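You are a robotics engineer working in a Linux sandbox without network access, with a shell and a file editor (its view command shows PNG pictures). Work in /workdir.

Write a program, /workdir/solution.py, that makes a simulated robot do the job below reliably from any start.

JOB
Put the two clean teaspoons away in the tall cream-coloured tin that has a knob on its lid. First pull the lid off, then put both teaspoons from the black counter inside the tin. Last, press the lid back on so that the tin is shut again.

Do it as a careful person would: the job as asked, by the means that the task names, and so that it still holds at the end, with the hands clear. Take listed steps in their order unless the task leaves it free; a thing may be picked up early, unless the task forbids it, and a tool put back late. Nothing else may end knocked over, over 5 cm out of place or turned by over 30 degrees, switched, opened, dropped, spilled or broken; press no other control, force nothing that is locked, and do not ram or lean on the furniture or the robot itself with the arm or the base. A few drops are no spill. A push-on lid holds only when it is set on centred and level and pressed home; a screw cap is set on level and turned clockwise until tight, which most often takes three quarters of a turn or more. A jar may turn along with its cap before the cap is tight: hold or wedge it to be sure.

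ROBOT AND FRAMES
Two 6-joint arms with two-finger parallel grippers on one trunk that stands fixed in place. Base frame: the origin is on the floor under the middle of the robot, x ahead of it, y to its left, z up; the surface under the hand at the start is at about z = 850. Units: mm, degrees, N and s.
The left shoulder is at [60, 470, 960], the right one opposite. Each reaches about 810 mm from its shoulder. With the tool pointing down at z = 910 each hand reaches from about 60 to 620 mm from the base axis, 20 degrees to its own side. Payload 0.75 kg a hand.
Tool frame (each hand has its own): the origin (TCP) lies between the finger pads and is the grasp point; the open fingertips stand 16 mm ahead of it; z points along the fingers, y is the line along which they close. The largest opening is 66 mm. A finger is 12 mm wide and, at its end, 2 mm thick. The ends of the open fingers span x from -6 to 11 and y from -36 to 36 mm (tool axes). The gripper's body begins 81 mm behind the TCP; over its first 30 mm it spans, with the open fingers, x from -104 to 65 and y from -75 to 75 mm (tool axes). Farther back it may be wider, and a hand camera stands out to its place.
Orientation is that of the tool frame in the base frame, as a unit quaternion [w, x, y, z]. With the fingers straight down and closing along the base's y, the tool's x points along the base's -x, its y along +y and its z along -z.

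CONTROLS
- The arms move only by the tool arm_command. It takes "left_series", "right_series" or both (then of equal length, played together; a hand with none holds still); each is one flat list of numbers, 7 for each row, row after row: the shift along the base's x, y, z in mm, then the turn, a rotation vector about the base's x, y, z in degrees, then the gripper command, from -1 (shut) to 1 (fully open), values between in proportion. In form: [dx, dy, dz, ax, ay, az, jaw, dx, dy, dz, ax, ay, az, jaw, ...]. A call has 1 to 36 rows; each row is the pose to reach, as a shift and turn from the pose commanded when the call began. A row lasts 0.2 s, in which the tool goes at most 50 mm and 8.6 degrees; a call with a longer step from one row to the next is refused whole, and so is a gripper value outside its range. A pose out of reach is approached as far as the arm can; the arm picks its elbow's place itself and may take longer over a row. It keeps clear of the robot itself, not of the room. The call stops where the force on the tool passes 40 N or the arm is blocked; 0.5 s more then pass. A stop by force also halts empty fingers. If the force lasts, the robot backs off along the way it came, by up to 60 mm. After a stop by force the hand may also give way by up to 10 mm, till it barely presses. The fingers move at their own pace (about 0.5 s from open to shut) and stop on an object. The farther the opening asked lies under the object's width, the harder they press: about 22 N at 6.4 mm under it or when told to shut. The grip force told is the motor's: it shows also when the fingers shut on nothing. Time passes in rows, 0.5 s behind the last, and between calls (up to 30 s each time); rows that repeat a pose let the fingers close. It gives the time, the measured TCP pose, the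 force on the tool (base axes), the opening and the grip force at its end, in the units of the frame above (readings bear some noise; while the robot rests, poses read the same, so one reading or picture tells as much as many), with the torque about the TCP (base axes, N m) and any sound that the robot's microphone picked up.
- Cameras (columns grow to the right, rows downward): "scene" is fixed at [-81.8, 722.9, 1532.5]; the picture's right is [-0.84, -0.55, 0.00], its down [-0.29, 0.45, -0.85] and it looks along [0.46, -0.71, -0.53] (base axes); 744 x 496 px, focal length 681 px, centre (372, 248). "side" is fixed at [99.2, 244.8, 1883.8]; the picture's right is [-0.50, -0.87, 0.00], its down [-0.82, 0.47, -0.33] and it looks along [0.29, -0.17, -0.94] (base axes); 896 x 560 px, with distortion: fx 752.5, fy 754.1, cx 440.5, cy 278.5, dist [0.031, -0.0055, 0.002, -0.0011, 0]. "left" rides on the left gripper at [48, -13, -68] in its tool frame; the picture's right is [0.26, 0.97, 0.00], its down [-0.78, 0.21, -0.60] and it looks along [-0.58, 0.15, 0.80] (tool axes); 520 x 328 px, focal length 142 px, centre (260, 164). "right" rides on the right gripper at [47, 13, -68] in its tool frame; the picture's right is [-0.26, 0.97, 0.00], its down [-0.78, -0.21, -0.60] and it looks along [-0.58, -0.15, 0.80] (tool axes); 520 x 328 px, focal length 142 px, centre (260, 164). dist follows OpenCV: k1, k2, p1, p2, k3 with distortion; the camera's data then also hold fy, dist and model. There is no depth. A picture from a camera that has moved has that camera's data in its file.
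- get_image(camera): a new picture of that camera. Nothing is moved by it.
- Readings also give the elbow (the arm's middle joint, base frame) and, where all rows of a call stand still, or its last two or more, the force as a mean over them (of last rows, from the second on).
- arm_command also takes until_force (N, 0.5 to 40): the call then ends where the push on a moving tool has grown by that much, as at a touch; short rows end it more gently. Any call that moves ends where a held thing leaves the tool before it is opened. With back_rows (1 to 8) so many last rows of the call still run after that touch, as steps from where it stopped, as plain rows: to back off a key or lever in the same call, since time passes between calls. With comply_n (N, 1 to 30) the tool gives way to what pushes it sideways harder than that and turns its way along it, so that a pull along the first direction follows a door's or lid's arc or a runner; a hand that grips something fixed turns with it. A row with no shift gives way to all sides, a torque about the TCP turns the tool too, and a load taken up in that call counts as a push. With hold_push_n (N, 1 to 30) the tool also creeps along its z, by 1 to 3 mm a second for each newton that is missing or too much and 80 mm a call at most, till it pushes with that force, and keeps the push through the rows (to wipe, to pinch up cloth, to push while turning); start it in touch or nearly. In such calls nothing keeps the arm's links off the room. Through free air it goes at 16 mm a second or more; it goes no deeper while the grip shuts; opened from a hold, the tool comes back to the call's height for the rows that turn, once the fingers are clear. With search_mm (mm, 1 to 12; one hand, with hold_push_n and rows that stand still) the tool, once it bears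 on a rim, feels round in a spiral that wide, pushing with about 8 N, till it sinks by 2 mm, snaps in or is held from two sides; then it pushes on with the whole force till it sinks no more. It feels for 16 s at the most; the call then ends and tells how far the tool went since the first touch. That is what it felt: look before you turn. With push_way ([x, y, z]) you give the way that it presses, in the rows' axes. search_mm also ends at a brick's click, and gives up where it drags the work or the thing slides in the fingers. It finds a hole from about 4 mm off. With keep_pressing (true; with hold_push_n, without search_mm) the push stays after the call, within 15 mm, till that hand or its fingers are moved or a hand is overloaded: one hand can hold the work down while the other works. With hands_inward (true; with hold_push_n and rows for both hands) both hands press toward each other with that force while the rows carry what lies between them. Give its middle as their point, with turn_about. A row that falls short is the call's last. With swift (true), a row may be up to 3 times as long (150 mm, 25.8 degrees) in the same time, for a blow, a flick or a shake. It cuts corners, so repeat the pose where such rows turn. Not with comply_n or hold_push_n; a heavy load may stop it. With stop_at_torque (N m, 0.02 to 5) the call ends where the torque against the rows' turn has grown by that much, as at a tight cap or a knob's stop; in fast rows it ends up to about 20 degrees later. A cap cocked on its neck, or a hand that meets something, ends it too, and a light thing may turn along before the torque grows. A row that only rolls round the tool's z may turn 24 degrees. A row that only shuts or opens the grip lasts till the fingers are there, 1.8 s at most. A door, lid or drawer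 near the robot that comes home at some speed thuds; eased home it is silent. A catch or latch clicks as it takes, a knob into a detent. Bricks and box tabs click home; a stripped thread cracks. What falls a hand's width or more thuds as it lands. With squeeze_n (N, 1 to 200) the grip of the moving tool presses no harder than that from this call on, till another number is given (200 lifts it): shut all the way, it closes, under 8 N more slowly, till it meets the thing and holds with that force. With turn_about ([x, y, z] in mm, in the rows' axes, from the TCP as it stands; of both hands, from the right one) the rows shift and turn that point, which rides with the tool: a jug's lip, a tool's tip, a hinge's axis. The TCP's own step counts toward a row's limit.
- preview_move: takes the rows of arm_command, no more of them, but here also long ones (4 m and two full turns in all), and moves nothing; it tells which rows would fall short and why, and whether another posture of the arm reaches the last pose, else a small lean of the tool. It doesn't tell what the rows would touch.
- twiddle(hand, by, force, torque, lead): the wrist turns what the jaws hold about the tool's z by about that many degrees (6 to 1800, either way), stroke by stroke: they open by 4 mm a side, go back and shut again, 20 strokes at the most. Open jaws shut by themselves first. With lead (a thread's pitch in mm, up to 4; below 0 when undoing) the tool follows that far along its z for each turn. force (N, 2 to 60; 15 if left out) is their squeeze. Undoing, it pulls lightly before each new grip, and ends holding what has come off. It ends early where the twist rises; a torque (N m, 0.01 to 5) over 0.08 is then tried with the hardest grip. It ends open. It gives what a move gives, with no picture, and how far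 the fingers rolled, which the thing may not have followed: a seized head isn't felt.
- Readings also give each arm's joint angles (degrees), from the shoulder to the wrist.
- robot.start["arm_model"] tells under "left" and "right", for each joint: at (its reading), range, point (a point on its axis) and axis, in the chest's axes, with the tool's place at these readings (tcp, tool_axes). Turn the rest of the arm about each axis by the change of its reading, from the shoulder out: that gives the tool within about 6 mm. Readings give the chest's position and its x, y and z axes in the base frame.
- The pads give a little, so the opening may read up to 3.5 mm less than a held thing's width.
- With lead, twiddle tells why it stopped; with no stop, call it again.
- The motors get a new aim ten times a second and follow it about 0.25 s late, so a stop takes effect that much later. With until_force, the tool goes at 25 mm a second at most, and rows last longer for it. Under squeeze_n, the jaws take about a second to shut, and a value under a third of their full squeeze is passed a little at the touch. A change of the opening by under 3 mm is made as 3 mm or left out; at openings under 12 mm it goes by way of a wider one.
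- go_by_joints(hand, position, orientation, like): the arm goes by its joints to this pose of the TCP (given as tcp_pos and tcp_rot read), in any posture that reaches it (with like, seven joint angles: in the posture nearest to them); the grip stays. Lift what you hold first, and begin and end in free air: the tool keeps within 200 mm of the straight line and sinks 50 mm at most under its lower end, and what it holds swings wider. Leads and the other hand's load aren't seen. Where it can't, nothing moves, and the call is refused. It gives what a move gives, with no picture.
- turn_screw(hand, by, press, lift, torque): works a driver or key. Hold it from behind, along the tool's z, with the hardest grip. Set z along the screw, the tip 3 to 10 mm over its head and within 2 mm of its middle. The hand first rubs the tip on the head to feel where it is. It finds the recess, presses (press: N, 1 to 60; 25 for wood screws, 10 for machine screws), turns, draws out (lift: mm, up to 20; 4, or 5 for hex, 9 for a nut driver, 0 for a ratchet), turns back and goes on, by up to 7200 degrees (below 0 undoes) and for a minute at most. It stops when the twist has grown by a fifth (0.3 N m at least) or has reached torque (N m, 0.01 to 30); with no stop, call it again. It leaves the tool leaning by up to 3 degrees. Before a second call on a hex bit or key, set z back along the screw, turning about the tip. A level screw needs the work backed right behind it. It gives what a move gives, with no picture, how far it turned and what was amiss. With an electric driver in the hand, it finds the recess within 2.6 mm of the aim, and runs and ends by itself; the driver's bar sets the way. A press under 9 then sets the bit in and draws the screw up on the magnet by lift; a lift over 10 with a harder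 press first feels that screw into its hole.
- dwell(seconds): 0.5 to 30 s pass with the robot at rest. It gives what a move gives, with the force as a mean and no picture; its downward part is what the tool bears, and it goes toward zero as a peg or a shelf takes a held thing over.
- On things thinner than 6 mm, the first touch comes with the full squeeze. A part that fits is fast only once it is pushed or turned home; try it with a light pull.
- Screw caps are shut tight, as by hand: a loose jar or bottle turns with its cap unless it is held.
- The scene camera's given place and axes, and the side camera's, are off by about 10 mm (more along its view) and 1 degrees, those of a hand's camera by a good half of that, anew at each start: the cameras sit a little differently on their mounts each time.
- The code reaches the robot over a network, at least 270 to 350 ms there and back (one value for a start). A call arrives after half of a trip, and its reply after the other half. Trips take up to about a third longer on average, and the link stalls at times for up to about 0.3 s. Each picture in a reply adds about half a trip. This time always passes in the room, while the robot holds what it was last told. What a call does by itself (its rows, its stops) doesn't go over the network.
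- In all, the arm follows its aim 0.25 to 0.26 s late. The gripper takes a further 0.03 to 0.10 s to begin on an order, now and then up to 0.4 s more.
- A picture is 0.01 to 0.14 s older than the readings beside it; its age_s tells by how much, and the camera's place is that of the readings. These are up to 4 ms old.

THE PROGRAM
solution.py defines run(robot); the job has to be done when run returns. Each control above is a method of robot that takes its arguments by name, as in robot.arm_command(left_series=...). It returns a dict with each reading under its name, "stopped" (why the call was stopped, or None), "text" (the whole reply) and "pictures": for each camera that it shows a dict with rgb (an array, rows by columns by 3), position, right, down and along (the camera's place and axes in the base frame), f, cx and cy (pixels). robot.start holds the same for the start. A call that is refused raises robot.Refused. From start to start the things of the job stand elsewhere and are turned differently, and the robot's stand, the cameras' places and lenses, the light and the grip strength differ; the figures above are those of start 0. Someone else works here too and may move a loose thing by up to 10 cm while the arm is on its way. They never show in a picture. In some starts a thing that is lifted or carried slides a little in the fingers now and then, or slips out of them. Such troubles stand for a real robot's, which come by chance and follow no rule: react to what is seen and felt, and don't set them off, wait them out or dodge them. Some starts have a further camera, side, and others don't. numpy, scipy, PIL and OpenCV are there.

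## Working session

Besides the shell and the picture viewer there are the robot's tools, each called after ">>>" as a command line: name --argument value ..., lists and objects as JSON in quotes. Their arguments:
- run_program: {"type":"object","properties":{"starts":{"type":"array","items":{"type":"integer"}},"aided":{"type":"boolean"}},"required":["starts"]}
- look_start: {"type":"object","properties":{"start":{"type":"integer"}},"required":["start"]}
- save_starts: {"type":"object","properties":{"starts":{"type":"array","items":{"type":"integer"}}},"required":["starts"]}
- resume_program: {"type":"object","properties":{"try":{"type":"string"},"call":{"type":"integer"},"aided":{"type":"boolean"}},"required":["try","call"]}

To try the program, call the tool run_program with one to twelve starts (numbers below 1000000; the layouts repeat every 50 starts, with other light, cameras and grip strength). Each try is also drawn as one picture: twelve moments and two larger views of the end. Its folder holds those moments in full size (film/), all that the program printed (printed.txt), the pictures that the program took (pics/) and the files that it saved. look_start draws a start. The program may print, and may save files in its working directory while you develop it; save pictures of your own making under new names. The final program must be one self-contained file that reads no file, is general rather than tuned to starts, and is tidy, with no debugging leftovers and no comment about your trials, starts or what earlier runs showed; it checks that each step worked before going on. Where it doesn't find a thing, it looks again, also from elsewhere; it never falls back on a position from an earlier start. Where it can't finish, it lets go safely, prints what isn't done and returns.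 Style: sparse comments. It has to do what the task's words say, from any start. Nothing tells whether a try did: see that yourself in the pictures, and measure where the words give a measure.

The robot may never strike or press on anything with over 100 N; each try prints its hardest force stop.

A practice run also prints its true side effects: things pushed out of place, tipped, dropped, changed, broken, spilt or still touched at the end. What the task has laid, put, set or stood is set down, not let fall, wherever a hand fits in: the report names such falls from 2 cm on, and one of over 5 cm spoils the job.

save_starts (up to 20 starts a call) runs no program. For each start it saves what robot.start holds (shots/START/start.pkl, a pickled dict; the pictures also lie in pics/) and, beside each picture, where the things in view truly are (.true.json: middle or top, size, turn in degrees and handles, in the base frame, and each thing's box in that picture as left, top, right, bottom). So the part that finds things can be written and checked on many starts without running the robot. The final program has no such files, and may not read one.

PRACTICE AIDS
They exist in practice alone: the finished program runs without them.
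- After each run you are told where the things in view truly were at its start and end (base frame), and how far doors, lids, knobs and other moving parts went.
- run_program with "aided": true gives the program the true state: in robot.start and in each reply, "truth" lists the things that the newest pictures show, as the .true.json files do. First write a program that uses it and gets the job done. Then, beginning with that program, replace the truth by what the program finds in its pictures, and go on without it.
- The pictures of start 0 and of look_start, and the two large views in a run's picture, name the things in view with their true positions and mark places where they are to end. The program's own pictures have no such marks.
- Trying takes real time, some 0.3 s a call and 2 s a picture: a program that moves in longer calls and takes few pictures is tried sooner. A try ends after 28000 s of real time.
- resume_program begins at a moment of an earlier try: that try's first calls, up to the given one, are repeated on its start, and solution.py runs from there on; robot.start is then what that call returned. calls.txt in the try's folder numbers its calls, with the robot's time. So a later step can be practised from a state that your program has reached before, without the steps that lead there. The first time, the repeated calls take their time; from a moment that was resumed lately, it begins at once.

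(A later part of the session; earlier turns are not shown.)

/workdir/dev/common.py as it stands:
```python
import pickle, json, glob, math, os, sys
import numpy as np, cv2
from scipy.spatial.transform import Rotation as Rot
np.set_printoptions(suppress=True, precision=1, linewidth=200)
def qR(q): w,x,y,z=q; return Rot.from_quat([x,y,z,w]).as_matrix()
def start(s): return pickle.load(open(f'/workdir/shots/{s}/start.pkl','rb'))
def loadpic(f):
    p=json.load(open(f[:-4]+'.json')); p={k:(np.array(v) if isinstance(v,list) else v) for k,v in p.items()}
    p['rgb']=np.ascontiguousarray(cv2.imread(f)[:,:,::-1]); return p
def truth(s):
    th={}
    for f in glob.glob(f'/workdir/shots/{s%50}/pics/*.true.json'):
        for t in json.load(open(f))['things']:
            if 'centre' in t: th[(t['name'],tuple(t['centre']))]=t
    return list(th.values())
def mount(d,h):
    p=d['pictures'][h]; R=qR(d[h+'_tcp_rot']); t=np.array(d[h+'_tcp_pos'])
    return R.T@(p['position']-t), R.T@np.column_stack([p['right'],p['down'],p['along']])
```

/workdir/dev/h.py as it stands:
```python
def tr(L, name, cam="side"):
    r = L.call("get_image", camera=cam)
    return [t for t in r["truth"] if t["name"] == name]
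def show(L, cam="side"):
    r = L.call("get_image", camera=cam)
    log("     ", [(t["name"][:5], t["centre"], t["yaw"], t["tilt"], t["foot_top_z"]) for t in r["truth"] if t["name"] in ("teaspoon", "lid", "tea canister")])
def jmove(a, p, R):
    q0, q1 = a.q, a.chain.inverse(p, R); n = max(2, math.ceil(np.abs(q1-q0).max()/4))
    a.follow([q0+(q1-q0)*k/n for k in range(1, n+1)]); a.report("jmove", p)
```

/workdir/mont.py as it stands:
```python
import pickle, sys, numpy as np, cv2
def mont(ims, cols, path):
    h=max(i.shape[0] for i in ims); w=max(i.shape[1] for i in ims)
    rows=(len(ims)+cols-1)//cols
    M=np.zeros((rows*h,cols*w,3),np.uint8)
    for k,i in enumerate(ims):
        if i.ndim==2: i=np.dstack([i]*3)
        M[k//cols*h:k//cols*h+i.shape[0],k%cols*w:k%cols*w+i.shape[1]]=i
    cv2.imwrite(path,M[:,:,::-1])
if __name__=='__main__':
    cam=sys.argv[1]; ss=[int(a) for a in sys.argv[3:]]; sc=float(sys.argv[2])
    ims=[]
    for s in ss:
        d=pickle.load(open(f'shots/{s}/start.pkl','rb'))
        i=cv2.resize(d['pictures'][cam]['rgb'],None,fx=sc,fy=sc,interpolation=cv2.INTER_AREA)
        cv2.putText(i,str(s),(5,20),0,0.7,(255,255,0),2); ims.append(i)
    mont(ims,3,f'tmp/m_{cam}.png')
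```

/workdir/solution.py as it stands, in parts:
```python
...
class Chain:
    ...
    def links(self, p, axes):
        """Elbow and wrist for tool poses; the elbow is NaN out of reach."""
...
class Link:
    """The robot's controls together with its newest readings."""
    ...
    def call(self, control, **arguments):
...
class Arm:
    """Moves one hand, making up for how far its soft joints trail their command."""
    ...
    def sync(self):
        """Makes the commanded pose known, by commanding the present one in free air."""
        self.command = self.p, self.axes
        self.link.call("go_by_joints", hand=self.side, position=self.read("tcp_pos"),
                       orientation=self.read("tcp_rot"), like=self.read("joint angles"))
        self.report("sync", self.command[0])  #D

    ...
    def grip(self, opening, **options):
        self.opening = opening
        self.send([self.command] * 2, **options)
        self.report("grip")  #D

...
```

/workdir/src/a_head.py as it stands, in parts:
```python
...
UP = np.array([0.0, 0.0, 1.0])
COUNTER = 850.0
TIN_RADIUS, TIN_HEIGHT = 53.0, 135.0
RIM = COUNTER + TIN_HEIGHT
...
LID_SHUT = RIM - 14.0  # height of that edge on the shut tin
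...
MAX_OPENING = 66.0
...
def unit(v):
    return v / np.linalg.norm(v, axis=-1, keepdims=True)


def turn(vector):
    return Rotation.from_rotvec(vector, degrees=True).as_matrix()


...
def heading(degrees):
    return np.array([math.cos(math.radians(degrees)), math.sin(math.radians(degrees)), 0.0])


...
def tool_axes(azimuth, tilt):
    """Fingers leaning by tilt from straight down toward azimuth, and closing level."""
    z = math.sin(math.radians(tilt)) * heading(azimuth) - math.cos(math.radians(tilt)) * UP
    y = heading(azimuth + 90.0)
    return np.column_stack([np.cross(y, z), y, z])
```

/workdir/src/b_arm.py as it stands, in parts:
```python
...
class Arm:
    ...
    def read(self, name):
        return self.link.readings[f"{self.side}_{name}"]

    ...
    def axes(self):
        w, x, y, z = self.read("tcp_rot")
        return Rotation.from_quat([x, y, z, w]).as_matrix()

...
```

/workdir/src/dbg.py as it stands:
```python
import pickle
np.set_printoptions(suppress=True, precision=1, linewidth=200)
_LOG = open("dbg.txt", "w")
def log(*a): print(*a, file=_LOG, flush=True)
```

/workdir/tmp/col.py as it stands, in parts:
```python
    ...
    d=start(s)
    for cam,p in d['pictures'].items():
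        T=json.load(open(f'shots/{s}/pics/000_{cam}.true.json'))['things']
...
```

View /workdir/tmp/s.png

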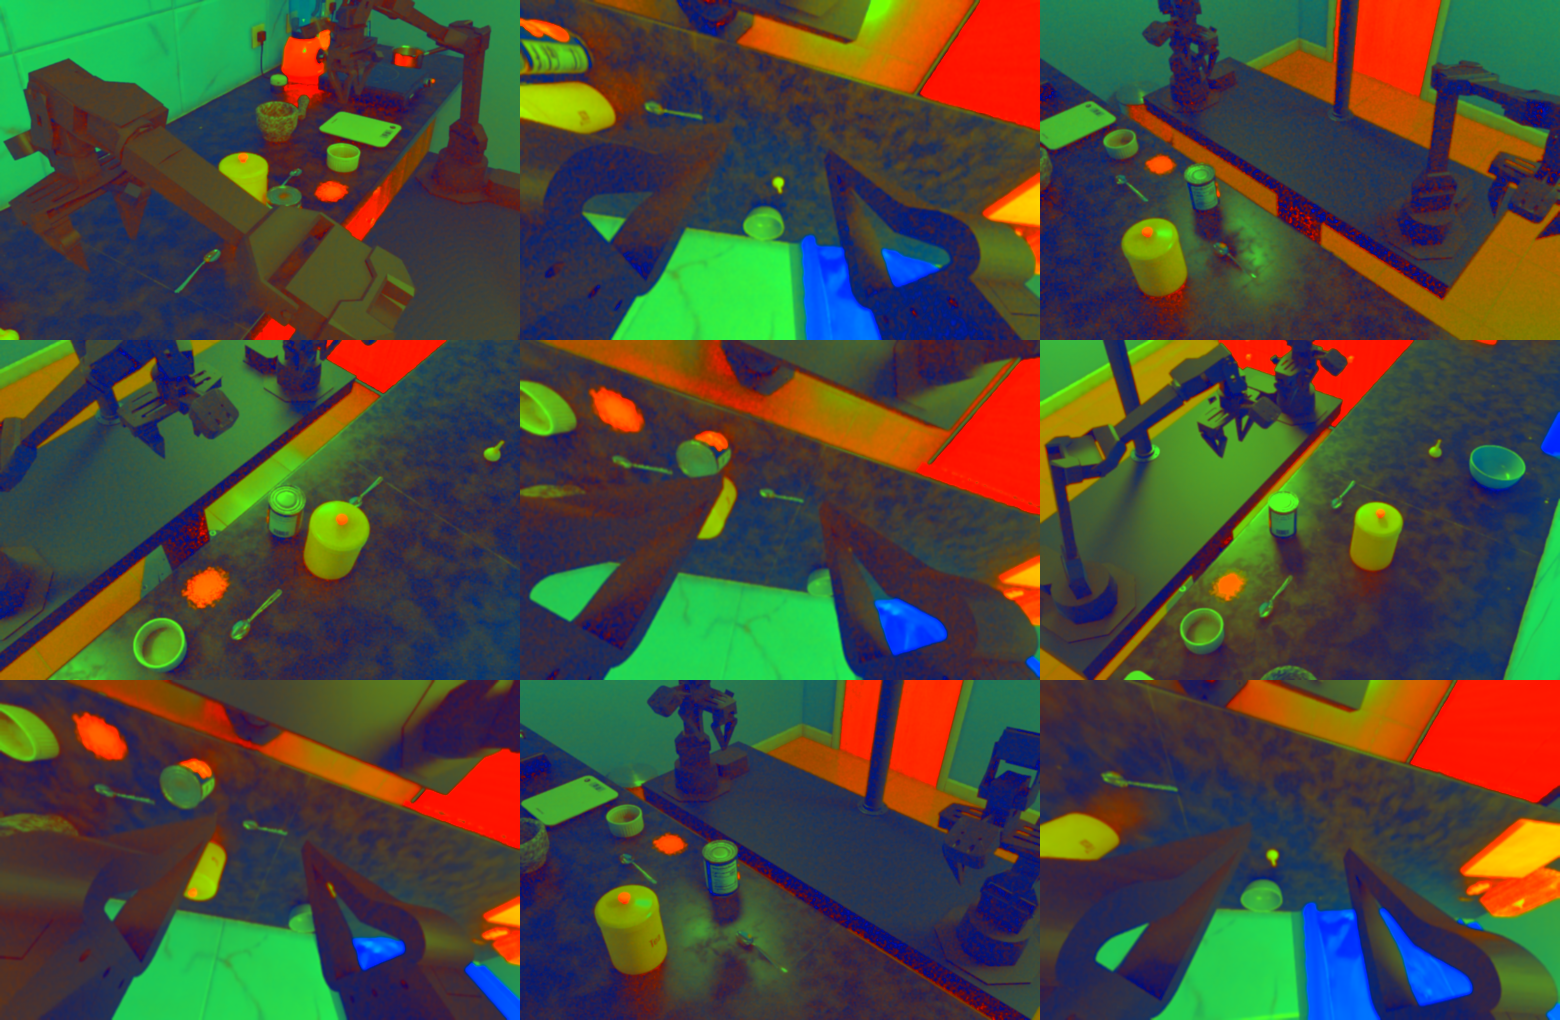

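```bash
cd /workdir; cat > src/c_view.py <<'EOF'
def sample(image, uv):
    """Bilinear values of an image at pixel places (column, row)."""
    if image.ndim == 3:
        return np.stack([sample(image[..., k], uv) for k in range(image.shape[2])], -1)
    return ndimage.map_coordinates(image, [uv[..., 1], uv[..., 0]], order=1, mode="nearest")


def ramp(value, low, high):
    return np.clip((value - low) / (high - low), 0.0, 1.0)


def grid(*ranges):
    return np.stack(np.meshgrid(*ranges, indexing="ij"), -1)


class View:
    """A picture with its camera, and colours told relative to the black counter."""

    def __init__(self, picture, pose=None):
        given = np.array(picture["position"], float), np.column_stack([picture[k] for k in ("right", "down", "along")])
        self.position, self.axes = pose or given
        self.focal = np.array([picture["f"], picture.get("fy", picture["f"])], float)
        self.centre = np.array([picture["cx"], picture["cy"]], float) - 0.5
        self.dist = picture.get("dist")
        self.rgb = cv2.GaussianBlur(np.asarray(picture["rgb"], np.float32), (0, 0), 0.6) + 4.0
        self.size = np.array(self.rgb.shape[1::-1])
        self.hidden = np.zeros(self.rgb.shape[:2], np.uint8)

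    def project(self, points):
        local = (points - self.position) @ self.axes
        xy = local[..., :2] / np.maximum(local[..., 2:], 1.0)
        if self.dist is not None:
            k1, k2, p1, p2, k3 = self.dist
            x, y = xy[..., 0], xy[..., 1]
            r2 = np.minimum(x * x + y * y, 1.5)
            gain = 1 + r2 * (k1 + r2 * (k2 + r2 * k3))
            xy = np.stack([x * gain + 2 * p1 * x * y + p2 * (r2 + 2 * x * x),
                           y * gain + 2 * p2 * x * y + p1 * (r2 + 2 * y * y)], -1)
        return self.centre + self.focal * xy

    def ground(self, uv, height):
        """Where the ray through a pixel meets a level plane, or None."""
        ray = self.axes @ np.append((uv - self.centre) / self.focal, 1.0)
        if ray[2] > -0.1:
            return None
        return self.position + ray * (height - self.position[2]) / ray[2]

    def shows(self, uv):
        inside = ((uv > 1) & (uv < self.size - 2)).all(-1)
        cell = np.clip(np.rint(uv), 0, self.size - 1).astype(int)
        return inside & (self.hidden[cell[..., 1], cell[..., 0]] == 0)

    def paint(self, mask, points, value=1):
        """Fills the outline of a convex set of points, cut off just ahead of the camera."""
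        depth = (points - self.position) @ self.axes[:, 2] - 3.0
        ahead, behind = points[depth > 0], points[depth <= 0]
        if len(ahead):
            part = depth[depth > 0][:, None] / (depth[depth > 0][:, None] - depth[depth <= 0])
            cuts = ahead[:, None] + part[..., None] * (behind - ahead[:, None])
            uv = np.clip(self.project(np.vstack([ahead, cuts.reshape(-1, 3)])), -3e4, 3e4)
            cv2.fillConvexPoly(mask, cv2.convexHull(np.rint(uv).astype(np.int32)), value)

    def balance(self, fallback=None):
        """Takes the counter's colour as the neutral dark; then maps brightness and hues."""
        uv = self.project(grid(np.arange(380.0, 800, 12), np.arange(-500.0, 500, 12), [COUNTER]).reshape(-1, 3))
        colours = sample(self.rgb, uv[self.shows(uv)])
        self.neutral = fallback
        if len(colours) > 150 or fallback is None:
            colours = colours if len(colours) else self.rgb.reshape(-1, 3)
            level = colours.mean(1)
            self.neutral = np.median(colours[level <= np.percentile(level, 60)], axis=0)
        relative = cv2.GaussianBlur(self.rgb, (0, 0), 0.7) / self.neutral
        self.bright = (self.rgb / self.neutral).mean(2)
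        self.warm = np.log(relative[..., 0] / relative[..., 2])
        self.green = 0.5 * np.log(relative[..., 1] ** 2 / (relative[..., 0] * relative[..., 2]))
        self.maps = {
            "cream": ramp(self.bright, 1.35, 2.0) * ramp(self.warm, 0.03, 0.1) * ramp(self.warm, 0.5, 0.36),
            "wood": ramp(self.warm, 0.3, 0.55) * ramp(self.bright, 0.5, 0.8),
        }
        return self


def revolve(profile, lift=0.0):
    """Points of a convex body of revolution from (radius, height) pairs."""
    angles = np.radians(np.arange(0, 360, 5.0))
    return np.vstack([np.column_stack([r * np.cos(angles), r * np.sin(angles), np.full(len(angles), z + lift)])
                      for r, z in profile])


BODY = [(48.0, 0.0), (51.5, 2.0), (53.0, 6.0), (53.0, TIN_HEIGHT)]
CAP = [(56.0, 0.0), (55.3, 14.0), (54.0, 17.0), (51.0, 19.5), (45.0, 22.0), (35.0, 24.0), (20.0, 25.5), (5.0, 26.0)]
STEM = [(4.5, 27.0), (4.5, 34.0)]
KNOB = [(5.0, 34.0), (9.0, 36.5), (10.0, 39.0), (9.0, 42.0), (5.0, 44.0)]


def lid_parts(lift=0.0):
    return [("cream", revolve(CAP, lift)), ("wood", revolve(STEM, lift)), ("wood", revolve(KNOB, lift))]


# Shapes are lists of coloured convex parts, later ones in front. A tin's origin is the middle of its rim.
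LID = lid_parts()
SHUT_TIN = [("cream", revolve(BODY, -TIN_HEIGHT))] + lid_parts(LID_SHUT - RIM)
OPEN_TIN = [("cream", revolve(BODY, -TIN_HEIGHT)), ("dark", revolve([(TIN_RADIUS - 1.0, 0.0)]))]


class Round:
    """Pose of a body of revolution, fitted to its outline in a view."""

    def __init__(self, shape, origin, axis=UP):
        self.shape, self.origin, self.axis = shape, np.array(origin, float), unit(np.array(axis, float))
        self.match, self.support = 0.0, 0

    def frame(self):
        first = unit(np.cross([0.0, 1.0, 0.0], self.axis))
        return np.column_stack([first, np.cross(self.axis, first), self.axis])

    def parts(self):
        frame = self.frame()
        return [(colour, self.origin + points @ frame.T) for colour, points in self.shape]

    def outline(self, view):
        """Visible borders of the coloured parts: their points, outward normals and colours."""
        borders, hulls = [], []
        for colour, points in self.parts():
            points = points[(points - view.position) @ view.axes[:, 2] > 8.0]
            if len(points) < 3:
                continue
            uv = view.project(points)
            order = cv2.convexHull(uv.astype(np.float32), returnPoints=False).ravel()
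            edges = uv[np.roll(order, -1)] - uv[order]
            lengths = np.linalg.norm(edges, axis=1) + 1e-9
            normals = edges[:, ::-1] * [1.0, -1.0] / lengths[:, None]
            ends = np.cumsum(lengths)
            stations = np.arange(0.0, ends[-1], max(2.0, ends[-1] / 160))
            edge = np.searchsorted(ends, stations)
            depth = (points - view.position) @ view.axes[:, 2]
            a, b = order[edge], np.roll(order, -1)[edge]
            part = 1 - (ends[edge] - stations) / lengths[edge]
            part = part * depth[a] / (part * depth[a] + (1 - part) * depth[b])
            borders.append((points[a] + part[:, None] * (points[b] - points[a]), normals[edge]))
            hulls.append((colour, normals, (normals * uv[order]).sum(1)))
        if not borders:
            return np.zeros((0, 3)), np.zeros((0, 2)), np.zeros(0, str)
        points, normals = (np.vstack(column) for column in zip(*borders))
        uv = view.project(points)
        sides = []
        for offset in (-0.3, 0.3, -3.0):
            colours = np.full(len(uv), "", "U5")
            for colour, hull_normals, limits in hulls:
                colours[((uv + offset * normals) @ hull_normals.T <= limits).all(1)] = colour
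            sides.append(colours)
        inner, outer, deep = sides
        mouth = (inner == "dark") & (outer == "cream")
        normals = np.where(mouth[:, None], -normals, normals)
        colours = np.where(mouth, outer, inner)
        wide = np.where(mouth, self._covered(hulls[0], uv - 4.0 * normals), deep != "dark")
        keep = (inner != outer) & (colours != "dark") & wide & view.shows(uv + 2 * normals) & view.shows(uv - 2 * normals)
        return points[keep], normals[keep], colours[keep]

    @staticmethod
    def _covered(hull, uv):
        return (uv @ hull[1].T <= hull[2]).all(1)

    @staticmethod
    def _edges(view, uv, normals, colours, reach):
        """Offset along each normal to where its colour ends, and how plain that step is."""
        step = max(0.25, reach / 12)
        half = max(4, int(0.5 * reach / step))
        offsets = np.arange(-reach / step - half, reach / step + half + 0.5) * step
        places = uv[:, None] + normals[:, None] * offsets[:, None]
        values = np.zeros(places.shape[:2])
        for colour, image in view.maps.items():
            values[colours == colour] = sample(image, places[colours == colour])
        total = np.cumsum(values, axis=1)
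        middle = offsets[half:-half] + step / 2
        fall = (2 * total[:, half:-half] - total[:, :-2 * half] - total[:, 2 * half:]) / half
        fall = fall * view.shows(places[:, half:-half] + normals[:, None] * half * step / 2)
        strength = fall.max(1)
        if reach <= 3:
            rgb = sample(view.rgb, places)
            fall = np.linalg.norm(rgb[:, :-2 * half] - rgb[:, 2 * half:], axis=2) * (fall > 0.15 * strength[:, None])
            middle = middle - step / 2
        weight = np.maximum(fall - 0.8 * fall.max(1, keepdims=True), 0) + 1e-9
        return (weight * middle).sum(1) / weight.sum(1), strength

    def fit(self, view, slack, rise=12.0, lean=4.0):
        """Refines the pose, thought good to slack sideways, rise in height and lean in degrees."""
        origin, frame = self.origin.copy(), self.frame()
        prior = np.diag(1.0 / np.array([slack, slack, rise, lean, lean]) ** 2)
        state = np.zeros(5)
        first = min(36.0, 1.5 * slack * view.focal[0] / max(np.linalg.norm(origin - view.position) - 30, 50.0))
        for reach in np.maximum(first * np.array([1, 1, 0.7, 0.5, 0.35, 0.2, 0, 0, 0]), [4] * 6 + [2.5] * 3):
            points, normals, colours = self.outline(view)
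            self.match, self.support = 0.0, len(points)
            if len(points) < 12:
                break
            uv = view.project(points)
            offsets, strength = self._edges(view, uv, normals, colours, reach)
            nudges = [*np.eye(3), *(math.radians(1) * np.cross(frame[:, k], points - self.origin) for k in (0, 1))]
            jacobian = np.column_stack([((view.project(points + 0.1 * d) - uv) * normals).sum(1) * 10 for d in nudges])
            change, spread = np.zeros(5), max(0.6, reach / 4)
            for _ in range(6):
                weights = ramp(strength, 0.1, 0.4) / (1 + ((offsets - jacobian @ change) / spread) ** 2) / (4 * spread ** 2)
                normal = jacobian.T @ (jacobian * weights[:, None]) + prior
                change = np.linalg.solve(normal, jacobian.T @ (weights * offsets) - prior @ state)
            state += change
            self.origin, self.axis = origin + state[:3], turn(frame[:, :2] @ state[3:]) @ frame[:, 2]
            self.match = float(np.mean((strength > 0.15) & (np.abs(offsets - jacobian @ change) < 1.3)))
            self.residual = (offsets - jacobian @ change, strength, points, normals, colours)  #D
        return self


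EOF
cat > dev/load.py <<'EOF'
import os, sys, glob, json, pickle
_cwd=os.getcwd(); os.chdir('/workdir/tmp')
for _f in sorted(glob.glob('/workdir/src/[a-z]_*.py')):
    exec(compile(open(_f).read(),_f,'exec'),globals())
    if _f.endswith('a_head.py'): exec(open('/workdir/src/dbg.py').read(),globals())
os.chdir(_cwd)
sys.path[:0]=['/workdir','/workdir/dev']
from common import start, loadpic, truth, qR
from mont import mont
def draw(view, pts, col=(255,0,0), im=None, k=1, g=0.7):
    if im is None: im=cv2.resize((255*np.clip((view.rgb-4)/255,0,1)**g).astype(np.uint8),None,fx=k,fy=k,interpolation=cv2.INTER_CUBIC)
    if len(pts):
        for p in (view.project(pts)+.5)*k-.5:
            if np.abs(p).max()<5000: cv2.circle(im,(int(round(p[0])),int(round(p[1]))),0 if k<2 else 1,col,-1)
    return im
EOF
cat > tmp/t2.py <<'EOF'
exec(open('/workdir/dev/load.py').read())
ims=[]
for run,side,tin in (('019_start1','right',(569,-12)),('019_start12','right',(606,-121)),('018_start1','left',(569,-12))):
    fs=sorted(glob.glob(f'runs/{run}/pics/*{side}.png'))[1:]
    if run=='019_start1' : fs=fs
    prev=np.array([*tin,RIM])
    for f in fs[:4]:
        v=View(loadpic(f)).balance()
        r=Round(SHUT_TIN,prev).fit(v,20); prev=r.origin
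        print(f[5:],r.origin,np.round(r.axis,3).tolist(),round(r.match,2),r.support)
        if len(ims)<6 and f in fs[1:4:2]: ims.append(draw(v,r.outline(v)[0],k=1.5)[::-1,::-1])
mont(ims,2,'tmp/s.png')
EOF
python3 tmp/t2.py
```

```text
019_start1/pics/010_right.png [573.1 -18.3 989.8] [-0.021, -0.0, 1.0] 0.97 151
019_start1/pics/013_right.png [562.5  -4.4 987.7] [-0.007, -0.029, 1.0] 0.91 152
019_start1/pics/015_right.png [561.4  -3.2 986.7] [0.005, -0.022, 1.0] 0.75 151
019_start1/pics/021_right.png [561.4  -3.2 986.7] [0.0, 0.0, 1.0] 0.0 140
019_start12/pics/010_right.png [ 605.2 -109.3  989.6] [-0.041, 0.022, 0.999] 0.97 151
019_start12/pics/012_right.png [ 607.9 -111.2  989.7] [-0.054, 0.04, 0.998] 0.91 157
019_start12/pics/015_right.png [ 607.1 -111.3  988. ] [-0.037, 0.046, 0.998] 0.76 148
019_start12/pics/021_right.png [ 606.2 -111.1  986.4] [-0.029, 0.053, 0.998] 0.6 147
018_start1/pics/008_left.png [558.5   1.8 981.6] [-0.031, -0.042, 0.999] 0.98 157
018_start1/pics/010_left.png [554.1  -9.9 989.6] [-0.025, -0.037, 0.999] 0.99 156
018_start1/pics/027_left.png [559.7 -14.4 990.4] [0.0, -0.052, 0.999] 0.83 150
018_start1/pics/031_left.png [ 559.   -17.  1007.1] [0.02, -0.062, 0.998] 0.61 162
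```

View /workdir/tmp/s.png

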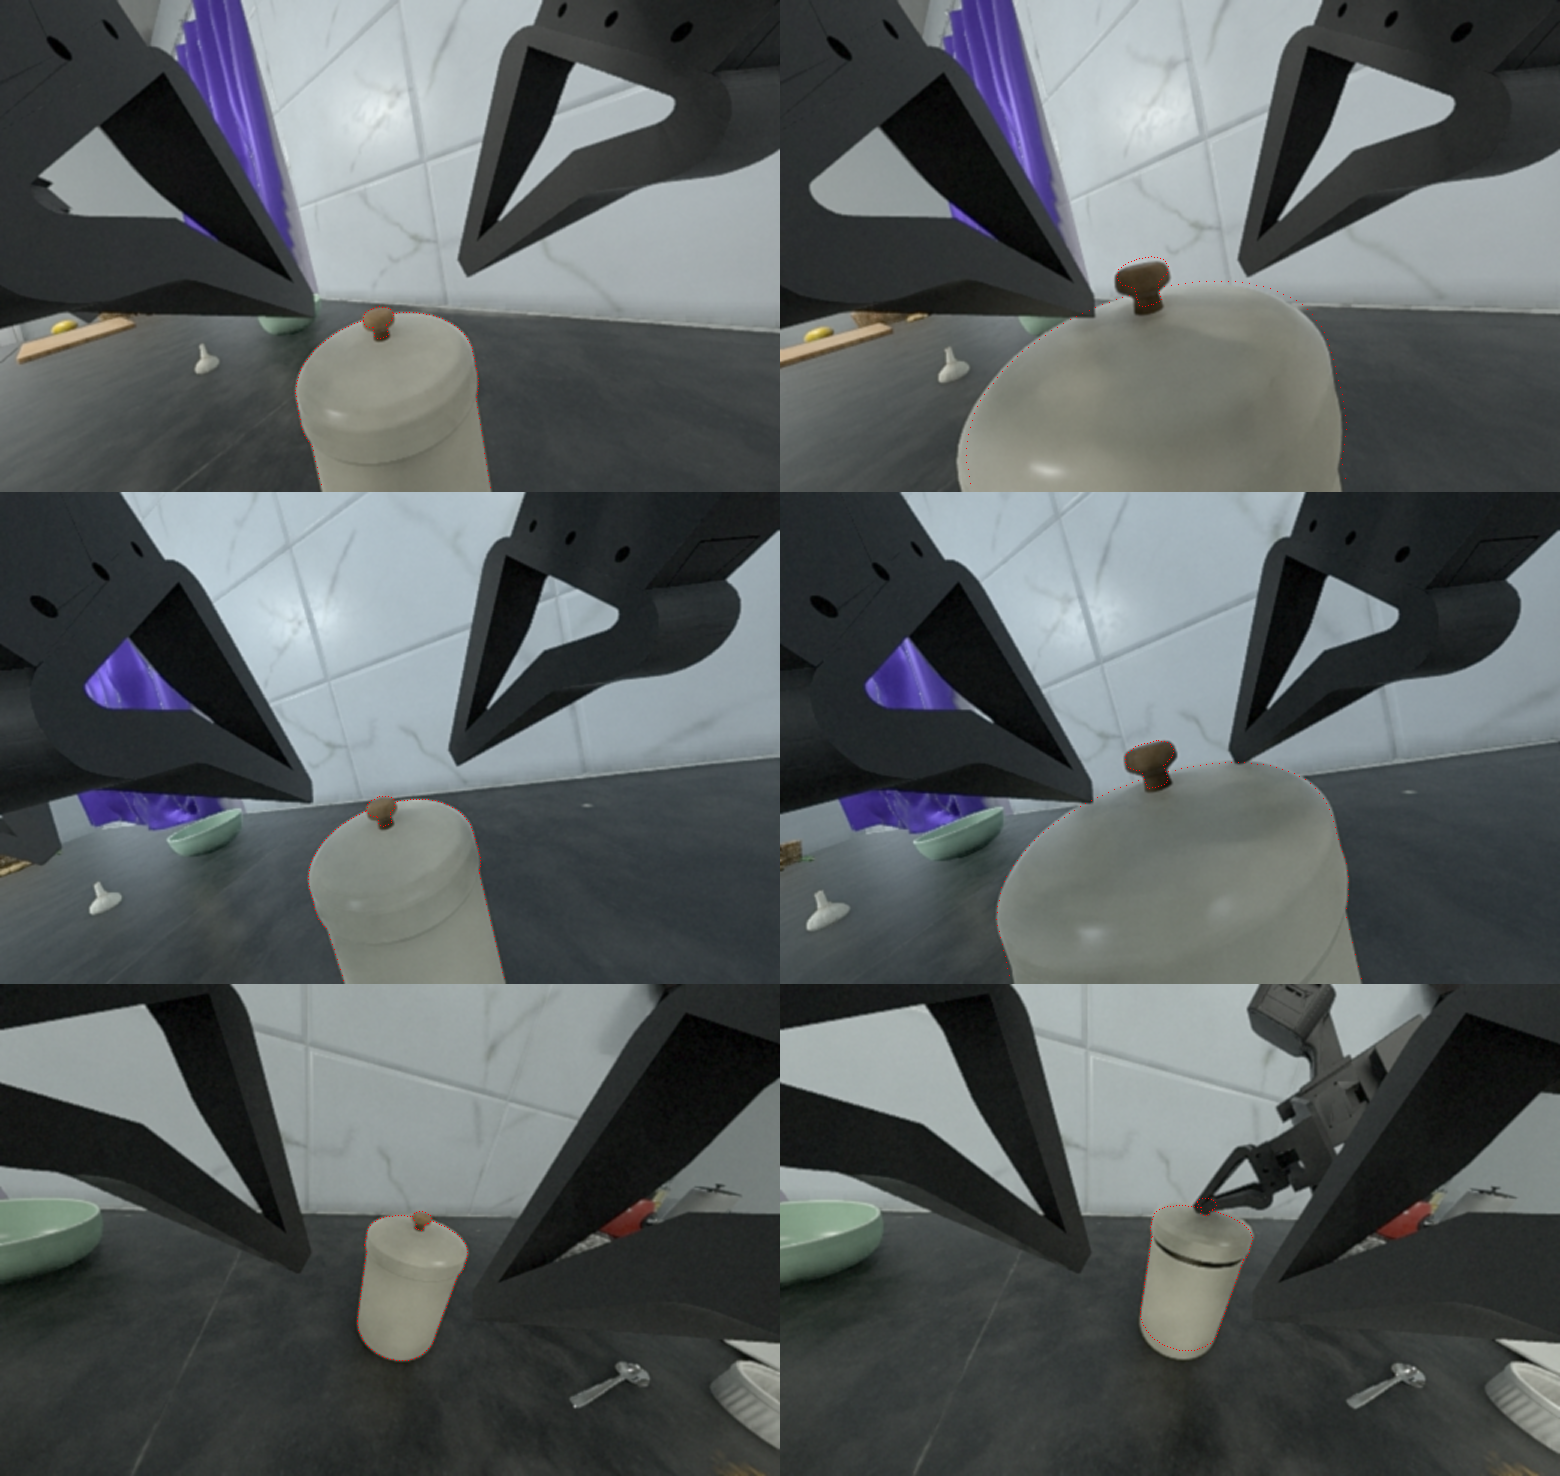

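```bash
cd /workdir; cat > src/d_eye.py <<'EOF'
def box(xs, ys, zs):
    return grid(xs, ys, zs).reshape(-1, 3).astype(float)


def finger_hull(opening, side):
    points = np.vstack([box([-2, 9], [-0.5, 2.5], [16.5]), box([-12, 15], [0, 15], [-10]),
                        box([-24, 22], [0, 44], [-42]), box([-36, 27], [-3, 52], [-81])])
    return (points + [0.0, opening / 2, 0.0]) * [1.0, side, 1.0]


# Convex blocks of the hand behind its fingers, in the tool frame.
HAND_BLOCKS = [box([-42, 42], [-75, 75], [-81, -118]), box([30, 65], [-30, 30], [-66, -105]),
               box([-108, -40], [-28, 28], [-96, -160]), box([-45, 45], [-45, 45], [-118, -235])]


def finger_edges(opening):
    """Points on the fingers' edges as the hand's camera sees them, and each edge's direction."""
    points, directions = [], []
    for side in (1.0, -1.0):
        def place(*p):
            return (np.array(p) + [0.0, opening / 2, 0.0]) * [1.0, side, 1.0]

        outer, front, back = place(8.15, 1.69, 16.0), place(8.22, 0.25, 16.0), place(-1.32, 0.06, 15.47)
        for start, end, parts in ((outer + [4.62, 9.68 * side, -22.0], outer, np.linspace(0.0, 0.9, 10)),
                                  (front, back, np.linspace(0.25, 0.75, 4)),
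                                  (back, back + [-16.2, 4.5 * side, -45.0], np.linspace(0.06, 1.0, 14))):
            points.append(start + parts[:, None] * (end - start))
            directions.append(np.tile(side * unit(end - start), (len(parts), 1)))
    return np.vstack(points), np.vstack(directions)


class Eyes:
    """Takes pictures; knows where the hands' cameras really sit and what the robot hides."""

    def __init__(self, link, arms):
        self.link, self.arms = link, arms
        pictures = link.readings["pictures"]
        self.fixed = [name for name in ("scene", "side") if name in pictures]
        self.neutral, self.mounts = {}, {}
        for arm in arms:
            view = View(pictures[arm.side])
            self.mounts[arm.side] = arm.axes.T @ (view.position - arm.p), arm.axes.T @ view.axes

    def picture(self, name):
        return self.link.call("get_image", camera=name)["pictures"][name]

    def look(self, name, picture=None):
        picture = picture or self.picture(name)
        record(self, name, picture)  #D
        pose = None
        for arm in self.arms:
            if arm.side == name:
                pose = arm.p + arm.axes @ self.mounts[name][0], arm.axes @ self.mounts[name][1]
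        view = View(picture, pose)
        for arm in self.arms:
            parts = [finger_hull(arm.width, side) for side in (1, -1)]
            if arm.side != name:
                parts = [part + 14.0 * np.sign(part - part.mean(0)) for part in parts + HAND_BLOCKS]
            for part in parts:
                view.paint(view.hidden, arm.p + part @ arm.axes.T)
            if arm.side != name:
                joints = [arm.shoulder - 110 * UP, arm.shoulder, *arm.chain.links(arm.p, arm.axes)]
                for ends in zip(joints, joints[1:]):
                    view.paint(view.hidden, np.vstack([end + box(*[[-62, 62]] * 3) for end in ends]))
        view.hidden = cv2.dilate(view.hidden, np.ones((3, 3), np.uint8))
        view.balance(self.neutral.get(name))
        self.neutral[name] = view.neutral
        return view

    def calibrate(self, arm):
        """Fits the camera's mount to the edges of the fingers, seen against the wall at three openings."""
        shots = []
        for opening in (23.0, 43.0, MAX_OPENING):
            arm.grip(opening)
            picture = self.picture(arm.side)
            view = View(picture)
            shots.append((view, view.rgb.max(2), *finger_edges(arm.width)))
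        position, axes = self.mounts[arm.side]

        def mount(state):
            return position + axes @ state[:3], axes @ turn(state[3:])

        def edges(shot, state):
            view, _, points, directions = shot
            view.position, view.axes = mount(state)
            uv = view.project(points)
            along = unit(view.project(points + 0.1 * directions) - uv)
            return uv, along[:, ::-1] * [-1.0, 1.0]

        def contrast(state):
            total = 0.0
            for shot in shots[::2]:
                uv, normals = edges(shot, state)
                total += np.clip(sample(shot[1], uv + 3 * normals) - sample(shot[1], uv - 3 * normals), -40, 40).mean()
            return total

        shifts = grid(np.arange(-14.0, 15, 2), np.arange(-14.0, 15, 2), np.arange(-24.0, 25, 3), [0], [0], [0])
        state = max(shifts.reshape(-1, 6), key=contrast)
        prior = np.diag(0.25 / np.array([8.0, 8.0, 16.0, 0.9, 0.9, 0.9]) ** 2)
        for reach in (8, 6, 5, 4, 3, 2, 2):
            rows, offsets, plain = [], [], []
            for shot in shots:
                uv, normals = edges(shot, state)
                steps = np.arange(-reach - 1, reach + 1.01, 0.25)
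                values = sample(shot[1], uv[:, None] + normals[:, None] * steps[:, None])
                rise = values[:, 8:] - values[:, :-8]
                weight = np.maximum(rise - 0.7 * rise.max(1, keepdims=True), 0) + 1e-9
                offsets.append(weight @ steps[4:-4] / weight.sum(1))
                plain.append(rise.max(1) > 20)
                rows.append(np.column_stack([((edges(shot, state + 0.01 * e)[0] - uv) * normals).sum(1) * 100
                                             for e in np.eye(6)]))
            rows, offsets, plain = np.vstack(rows), np.concatenate(offsets), np.concatenate(plain)
            change = np.zeros(6)
            for _ in range(5):
                weights = plain / (1 + ((offsets - rows @ change) / (reach / 6)) ** 2)
                change = np.linalg.solve(rows.T @ (rows * weights[:, None]) + prior,
                                         rows.T @ (weights * offsets) - prior @ state)
            state = state + change
        match = np.mean(plain & (np.abs(offsets - rows @ change) < 0.7))
        log("calibrate", arm.side, state, round(match, 2))  #D
        if match > 0.55:
            self.mounts[arm.side] = mount(state)
        return match > 0.55


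EOF
cat >> src/dbg.py <<'EOF'
_N = [0]
def record(eyes, name, picture):
    r = {k: v for k, v in eyes.link.readings.items() if k not in ("pictures", "text")}
    _N[0] += 1
    pickle.dump((name, picture, r, dict(eyes.mounts), dict(eyes.neutral), eyes.link.count), open(f"v{_N[0]:03d}_{name}.pkl", "wb"))
    log(f"  view {_N[0]} {name} [{eyes.link.count}]")
EOF
python3 - <<'EOF'
s=open('/workdir/src/c_view.py').read()
i=s.index("        uv = self.project(grid(np.arange(380.0"); j=s.index("        relative = ")
s=s[:i]+'''        uv = grid(np.arange(3.0, self.size[0], 6), np.arange(3.0, self.size[1], 6)).reshape(-1, 2)
        spots = self.ground(uv, COUNTER)
        uv = uv[self.shows(uv) & (np.abs(spots[:, 0] - 590) < 220) & (np.abs(spots[:, 1]) < 650)]
        self.neutral = fallback
        if len(uv) > 200 or fallback is None:
            colours = sample(self.rgb, uv) if len(uv) else self.rgb.reshape(-1, 3)
            level = colours.mean(1)
            self.neutral = np.median(colours[level <= 1.7 * np.percentile(level, 15)], axis=0)
'''+s[j:]
i=s.index("    def ground("); j=s.index("    def shows(")
s=s[:i]+'''    def ground(self, uv, height):
        """Where the rays through pixels meet a level plane; far away for those that miss it."""
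        xy = (uv - self.centre) / self.focal
        rays = np.concatenate([xy, np.ones_like(xy[..., :1])], -1) @ self.axes.T
        return self.position + rays * (height - self.position[2]) / np.minimum(rays[..., 2:], -1e-3)

'''+s[j:]
open('/workdir/src/c_view.py','w').write(s)
EOF
cat > dev/e15.py <<'EOF'
def run(robot):
    L = Link(robot); arms = [Arm(L, s) for s in ("left", "right")]; E = Eyes(L, arms)
    for a, s in zip(arms, (1, -1)):
        a.sync(); jmove(a, a.shoulder+heading(-18*s)*440+200*UP, tool_axes(-18*s, 55)); E.calibrate(a)
        jmove(a, a.shoulder+heading(0)*380+150*UP, tool_axes(0, 15))
    for a, s in zip(arms, (1, -1)):
        E.look(a.side)
        for az, r, tilt in ((-45, 400, 0), (-45, 450, 24), (-20, 500, 15)):
            jmove(a, a.shoulder+heading(az*s)*r+140*UP, tool_axes(az*s, tilt)); E.look(a.side)
        jmove(a, a.shoulder+heading(20*s)*330+150*UP, tool_axes(20*s, 15))
    for n in E.fixed: E.look(n)
EOF
cat > build.sh <<'EOF'
#!/bin/bash
cd /workdir; cat src/a_head.py src/dbg.py $(ls src/[b-y]_*.py) "$@" > solution.py
EOF
chmod +x build.sh; ./build.sh dev/h.py dev/e15.py
```

```text
(no output)
```

>>> run_program --starts '[0,9,17,25,33,41]' --aided true

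```text
start 0: the program ran to its end; ended at 58 s after 36 calls; force stops 0; side effects: none; picture: runs/020_start0/film.png
truly, at the start (base frame, mm): tea canister middle [448.0, -19.0, 917.0], turned -178.0 degrees; teaspoon middle [410.0, 200.0, 857.0], turned -90.0 degrees; teaspoon middle [430.0, -190.0, 857.0], turned -90.0 degrees; lid middle [448.0, -19.0, 993.0], turned -178.0 degrees; can of tomatoes middle [330.0, 0.0, 905.0], turned -90.0 degrees; garlic bulb middle [569.0, 519.0, 877.0], turned -90.0 degrees; ramekin middle [350.0, -360.0, 873.0], turned -90.0 degrees; garlic skin middle [558.0, 516.0, 866.0], turned -90.0 degrees; garlic skin middle [563.0, 505.0, 866.0], turned -90.0 degrees; garlic skin middle [565.0, 526.0, 866.0], turned -90.0 degrees; garlic skin middle [579.0, 507.0, 866.0], turned -90.0 degrees
truly, at the end (base frame, mm): tea canister middle [448.0, -19.0, 917.0], turned -178.0 degrees; teaspoon middle [410.0, 200.0, 857.0], turned -90.0 degrees; teaspoon middle [430.0, -190.0, 857.0], turned -90.0 degrees; kitchen scale middle [390.0, -580.0, 859.0], turned -90.0 degrees; kitchen scale tare button middle [304.0, -635.0, 869.0], slid to -0.0 (shut 0.0, open 2.0); garlic bulb middle [569.0, 519.0, 877.0], turned -90.0 degrees; garlic skin middle [558.0, 516.0, 866.0], turned -90.0 degrees; garlic skin middle [565.0, 526.0, 866.0], turned -90.0 degrees; garlic skin middle [563.0, 505.0, 866.0], turned -90.0 degrees; garlic skin middle [579.0, 507.0, 866.0], turned -90.0 degrees; ramekin middle [350.0, -360.0, 873.0], turned -90.0 degrees; pestle middle [620.0, -620.0, 869.0], turned -65.0 degrees; mortar middle [598.0, -412.0, 895.0], turned -90.0 degrees
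truly, parts that move: kitchen scale tare button slides from 0 (shut) to 2 (open) mm: -0 at the start, -0 to -0 on the way, -0 at the end

start 9: the program ran to its end; ended at 59 s after 36 calls; force stops 0; side effects: none; picture: runs/020_start9/film.png
truly, at the start (base frame, mm): tea canister middle [594.0, 109.0, 917.0], turned 13.0 degrees; teaspoon middle [460.0, 200.0, 857.0], turned -90.0 degrees; teaspoon middle [480.0, -190.0, 857.0], turned -90.0 degrees; can of tomatoes middle [380.0, 0.0, 905.0], turned -90.0 degrees; ramekin middle [400.0, -360.0, 873.0], turned -90.0 degrees; lid middle [594.0, 109.0, 993.0], turned 13.0 degrees
truly, at the end (base frame, mm): tea canister middle [594.0, 109.0, 917.0], turned 13.0 degrees; teaspoon middle [460.0, 200.0, 857.0], turned -90.0 degrees; teaspoon middle [480.0, -190.0, 857.0], turned -90.0 degrees; kitchen scale tare button middle [354.0, -635.0, 869.0], slid to -0.0 (shut 0.0, open 2.0); kitchen scale middle [440.0, -580.0, 859.0], turned -90.0 degrees; ramekin middle [400.0, -360.0, 873.0], turned -90.0 degrees; garlic bulb middle [619.0, 519.0, 877.0], turned -90.0 degrees; garlic skin middle [608.0, 516.0, 866.0], turned -90.0 degrees; garlic skin middle [613.0, 505.0, 866.0], turned -90.0 degrees; garlic skin middle [629.0, 507.0, 866.0], turned -90.0 degrees; pestle middle [670.0, -620.0, 869.0], turned -65.0 degrees; mortar middle [648.0, -412.0, 895.0], turned -90.0 degrees
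truly, parts that move: kitchen scale tare button slides from 0 (shut) to 2 (open) mm: -0 at the start, -0 to -0 on the way, -0 at the end

start 17: the program ran to its end; ended at 57 s after 36 calls; force stops 0; side effects: none; picture: runs/020_start17/film.png
truly, at the start (base frame, mm): tea canister middle [645.0, 152.0, 917.0], turned -150.0 degrees; teaspoon middle [460.0, 250.0, 857.0], turned -90.0 degrees; teaspoon middle [480.0, -140.0, 857.0], turned -90.0 degrees; kitchen scale tare button middle [354.0, -585.0, 869.0], slid to -0.0 (shut 0.0, open 2.0); kitchen scale middle [440.0, -530.0, 859.0], turned -90.0 degrees; ramekin middle [400.0, -310.0, 873.0], turned -90.0 degrees; mortar middle [648.0, -362.0, 895.0], turned -90.0 degrees
truly, at the end (base frame, mm): tea canister middle [645.0, 152.0, 917.0], turned -150.0 degrees; teaspoon middle [460.0, 250.0, 857.0], turned -90.0 degrees; teaspoon middle [480.0, -140.0, 857.0], turned -90.0 degrees; kitchen scale tare button middle [354.0, -585.0, 869.0], slid to -0.0 (shut 0.0, open 2.0); kitchen scale middle [440.0, -530.0, 859.0], turned -90.0 degrees; garlic bulb middle [619.0, 569.0, 877.0], turned -90.0 degrees; garlic skin middle [608.0, 567.0, 866.0], turned -90.0 degrees; garlic skin middle [613.0, 556.0, 866.0], turned -90.0 degrees; garlic skin middle [628.0, 557.0, 866.0], turned -90.0 degrees; ramekin middle [400.0, -310.0, 873.0], turned -90.0 degrees; pestle middle [670.0, -570.0, 869.0], turned -65.0 degrees; mortar middle [648.0, -362.0, 895.0], turned -90.0 degrees; induction plate middle [545.0, -910.0, 882.0], turned -90.0 degrees
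truly, parts that move: kitchen scale tare button slides from 0 (shut) to 2 (open) mm: -0 at the start, -0 to -0 on the way, -0 at the end

start 25: the program ran to its end; ended at 60 s after 36 calls; force stops 0; side effects: none; picture: runs/020_start25/film.png
truly, at the start (base frame, mm): tea canister middle [570.0, -145.0, 917.0], turned 10.0 degrees; teaspoon middle [460.0, 200.0, 857.0], turned -90.0 degrees; teaspoon middle [480.0, -190.0, 857.0], turned -90.0 degrees; lid middle [570.0, -145.0, 993.0], turned 10.0 degrees; can of tomatoes middle [380.0, 0.0, 905.0], turned -90.0 degrees; ramekin middle [400.0, -360.0, 873.0], turned -90.0 degrees; garlic bulb middle [619.0, 519.0, 877.0], turned -90.0 degrees; garlic skin middle [608.0, 517.0, 866.0], turned -90.0 degrees; garlic skin middle [613.0, 506.0, 866.0], turned -90.0 degrees; garlic skin middle [628.0, 507.0, 866.0], turned -90.0 degrees
truly, at the end (base frame, mm): tea canister middle [570.0, -145.0, 917.0], turned 10.0 degrees; teaspoon middle [460.0, 200.0, 857.0], turned -90.0 degrees; teaspoon middle [480.0, -190.0, 857.0], turned -90.0 degrees; kitchen scale tare button middle [354.0, -635.0, 869.0], slid to -0.0 (shut 0.0, open 2.0); kitchen scale middle [440.0, -580.0, 859.0], turned -90.0 degrees; ramekin middle [400.0, -360.0, 873.0], turned -90.0 degrees; garlic bulb middle [619.0, 519.0, 877.0], turned -90.0 degrees; garlic skin middle [608.0, 517.0, 866.0], turned -90.0 degrees; garlic skin middle [613.0, 506.0, 866.0], turned -90.0 degrees; garlic skin middle [628.0, 507.0, 866.0], turned -90.0 degrees; pestle middle [670.0, -620.0, 869.0], turned -65.0 degrees; mortar middle [648.0, -412.0, 895.0], turned -90.0 degrees
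truly, parts that move: kitchen scale tare button slides from 0 (shut) to 2 (open) mm: -0 at the start, -0 to -0 on the way, -0 at the end

start 33: the program ran to its end; ended at 59 s after 36 calls; force stops 0; side effects: none; picture: runs/020_start33/film.png
truly, at the start (base frame, mm): tea canister middle [657.0, -155.0, 917.0], turned 98.0 degrees; teaspoon middle [510.0, 150.0, 857.0], turned -90.0 degrees; teaspoon middle [530.0, -240.0, 857.0], turned -90.0 degrees; can of tomatoes middle [430.0, -50.0, 905.0], turned -90.0 degrees; lid middle [657.0, -155.0, 993.0], turned 98.0 degrees; ramekin middle [450.0, -410.0, 873.0], turned -90.0 degrees
truly, at the end (base frame, mm): tea canister middle [657.0, -155.0, 917.0], turned 98.0 degrees; teaspoon middle [510.0, 150.0, 857.0], turned -90.0 degrees; teaspoon middle [530.0, -240.0, 857.0], turned -90.0 degrees; kitchen scale tare button middle [404.0, -685.0, 869.0], slid to -0.0 (shut 0.0, open 2.0); kitchen scale middle [490.0, -630.0, 859.0], turned -90.0 degrees; ramekin middle [450.0, -410.0, 873.0], turned -90.0 degrees; garlic bulb middle [669.0, 469.0, 877.0], turned -90.0 degrees; garlic skin middle [658.0, 466.0, 866.0], turned -90.0 degrees; garlic skin middle [665.0, 476.0, 866.0], turned -90.0 degrees; garlic skin middle [663.0, 455.0, 866.0], turned -90.0 degrees; mortar middle [698.0, -462.0, 895.0], turned -90.0 degrees; garlic skin middle [679.0, 474.0, 866.0], turned -90.0 degrees; garlic skin middle [679.0, 457.0, 866.0], turned -90.0 degrees; pestle middle [720.0, -670.0, 869.0], turned -65.0 degrees
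truly, parts that move: kitchen scale tare button slides from 0 (shut) to 2 (open) mm: -0 at the start, -0 to -0 on the way, -0 at the end

start 41: the program ran to its end; ended at 60 s after 36 calls; force stops 0; side effects: none; picture: runs/020_start41/film.png
truly, at the start (base frame, mm): tea canister middle [531.0, 83.0, 917.0], turned -147.0 degrees; teaspoon middle [410.0, 150.0, 857.0], turned -90.0 degrees; teaspoon middle [430.0, -240.0, 857.0], turned -90.0 degrees; can of tomatoes middle [330.0, -50.0, 905.0], turned -90.0 degrees; lid middle [531.0, 83.0, 993.0], turned -147.0 degrees; ramekin middle [350.0, -410.0, 873.0], turned -90.0 degrees
truly, at the end (base frame, mm): tea canister middle [531.0, 83.0, 917.0], turned -147.0 degrees; teaspoon middle [410.0, 150.0, 857.0], turned -90.0 degrees; teaspoon middle [430.0, -240.0, 857.0], turned -90.0 degrees; kitchen scale middle [390.0, -630.0, 859.0], turned -90.0 degrees; kitchen scale tare button middle [304.0, -685.0, 869.0], slid to -0.0 (shut 0.0, open 2.0); ramekin middle [350.0, -410.0, 873.0], turned -90.0 degrees; garlic bulb middle [569.0, 469.0, 877.0], turned -90.0 degrees; garlic skin middle [558.0, 467.0, 866.0], turned -90.0 degrees; garlic skin middle [565.0, 476.0, 866.0], turned -90.0 degrees; mortar middle [598.0, -462.0, 895.0], turned -90.0 degrees; garlic skin middle [563.0, 456.0, 866.0], turned -90.0 degrees; garlic skin middle [579.0, 474.0, 866.0], turned -90.0 degrees; garlic skin middle [578.0, 457.0, 866.0], turned -90.0 degrees; pestle middle [620.0, -670.0, 869.0], turned -65.0 degrees
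truly, parts that move: kitchen scale tare button slides from 0 (shut) to 2 (open) mm: -0 at the start, -0 to -0 on the way, -0 at the end
```

```bash
cd /workdir; grep -h calibrate runs/020_*/dbg.txt | tr '\n' ';'; cat >> dev/load.py <<'EOF'
def replay(f):
    """Eyes, View for a recorded picture."""
    name, picture, r, mounts, neutral, count = pickle.load(open(f,'rb'))
    class Rb: start=dict(r, pictures={'left':picture,'right':picture})
    L=Link(Rb); arms=[Arm(L,s) for s in('left','right')]; E=Eyes(L,arms); E.mounts=mounts; E.neutral=neutral
    global record; record=lambda *a:None
    v=E.look(name,picture); v.name=name; v.truth=r.get('truth'); v.file=f
    return E,v
def views(run): return [replay(f)[1] for f in sorted(glob.glob(f'/workdir/runs/{run}/v*.pkl'))]
def masked(v,k=1):
    im=draw(v,[],k=1); c,_=cv2.findContours(v.hidden,cv2.RETR_LIST,cv2.CHAIN_APPROX_SIMPLE); cv2.drawContours(im,c,-1,(0,255,255),1); return cv2.resize(im,None,fx=k,fy=k,interpolation=cv2.INTER_AREA)
EOF
cat > tmp/t3.py <<'EOF'
exec(open('/workdir/dev/load.py').read())
V=views('020_start17'); W=views('020_start0')
mont([masked(v)[::-1,::-1] for v in V[:4]+V[5:7]]+[cv2.resize(masked(v),(520,328),interpolation=cv2.INTER_AREA) for v in (V[8],V[9],W[8])],3,'tmp/s.png')
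EOF
python3 tmp/t3.py
```

```text
calibrate left [-0.8  2.4 -0.8 -0.9  0.1  0.1] 1.0;calibrate right [-2.9 -6.4  7.1 -0.  -1.1  0.2] 1.0;calibrate left [-1.7 -4.3  1.2  0.1 -0.3  0. ] 1.0;calibrate right [ 0.8 -1.8  3.7 -0.  -0.4  0.3] 1.0;calibrate left [-0.9 -1.7 -5.8  0.2 -0.   0.6] 1.0;calibrate right [-7.3  2.4  8.7  0.4  0.4 -0.6] 1.0;calibrate left [-2.5 -1.4 -5.7  0.2  0.1  0.1] 0.99;calibrate right [ 2.  -2.7 -2.1  0.1 -0.   0.2] 0.98;calibrate left [-0.6  2.3 14.9 -0.3 -0.3 -0.4] 1.0;calibrate right [ 2.2 -2.8  3.9 -0.   0.2 -0.1] 1.0;calibrate left [ 1.2  5.2 -3.3  0.1  0.1  0.3] 1.0;calibrate right [ 1.   2.6  1.9 -0.2 -0.7 -0. ] 1.0;
```

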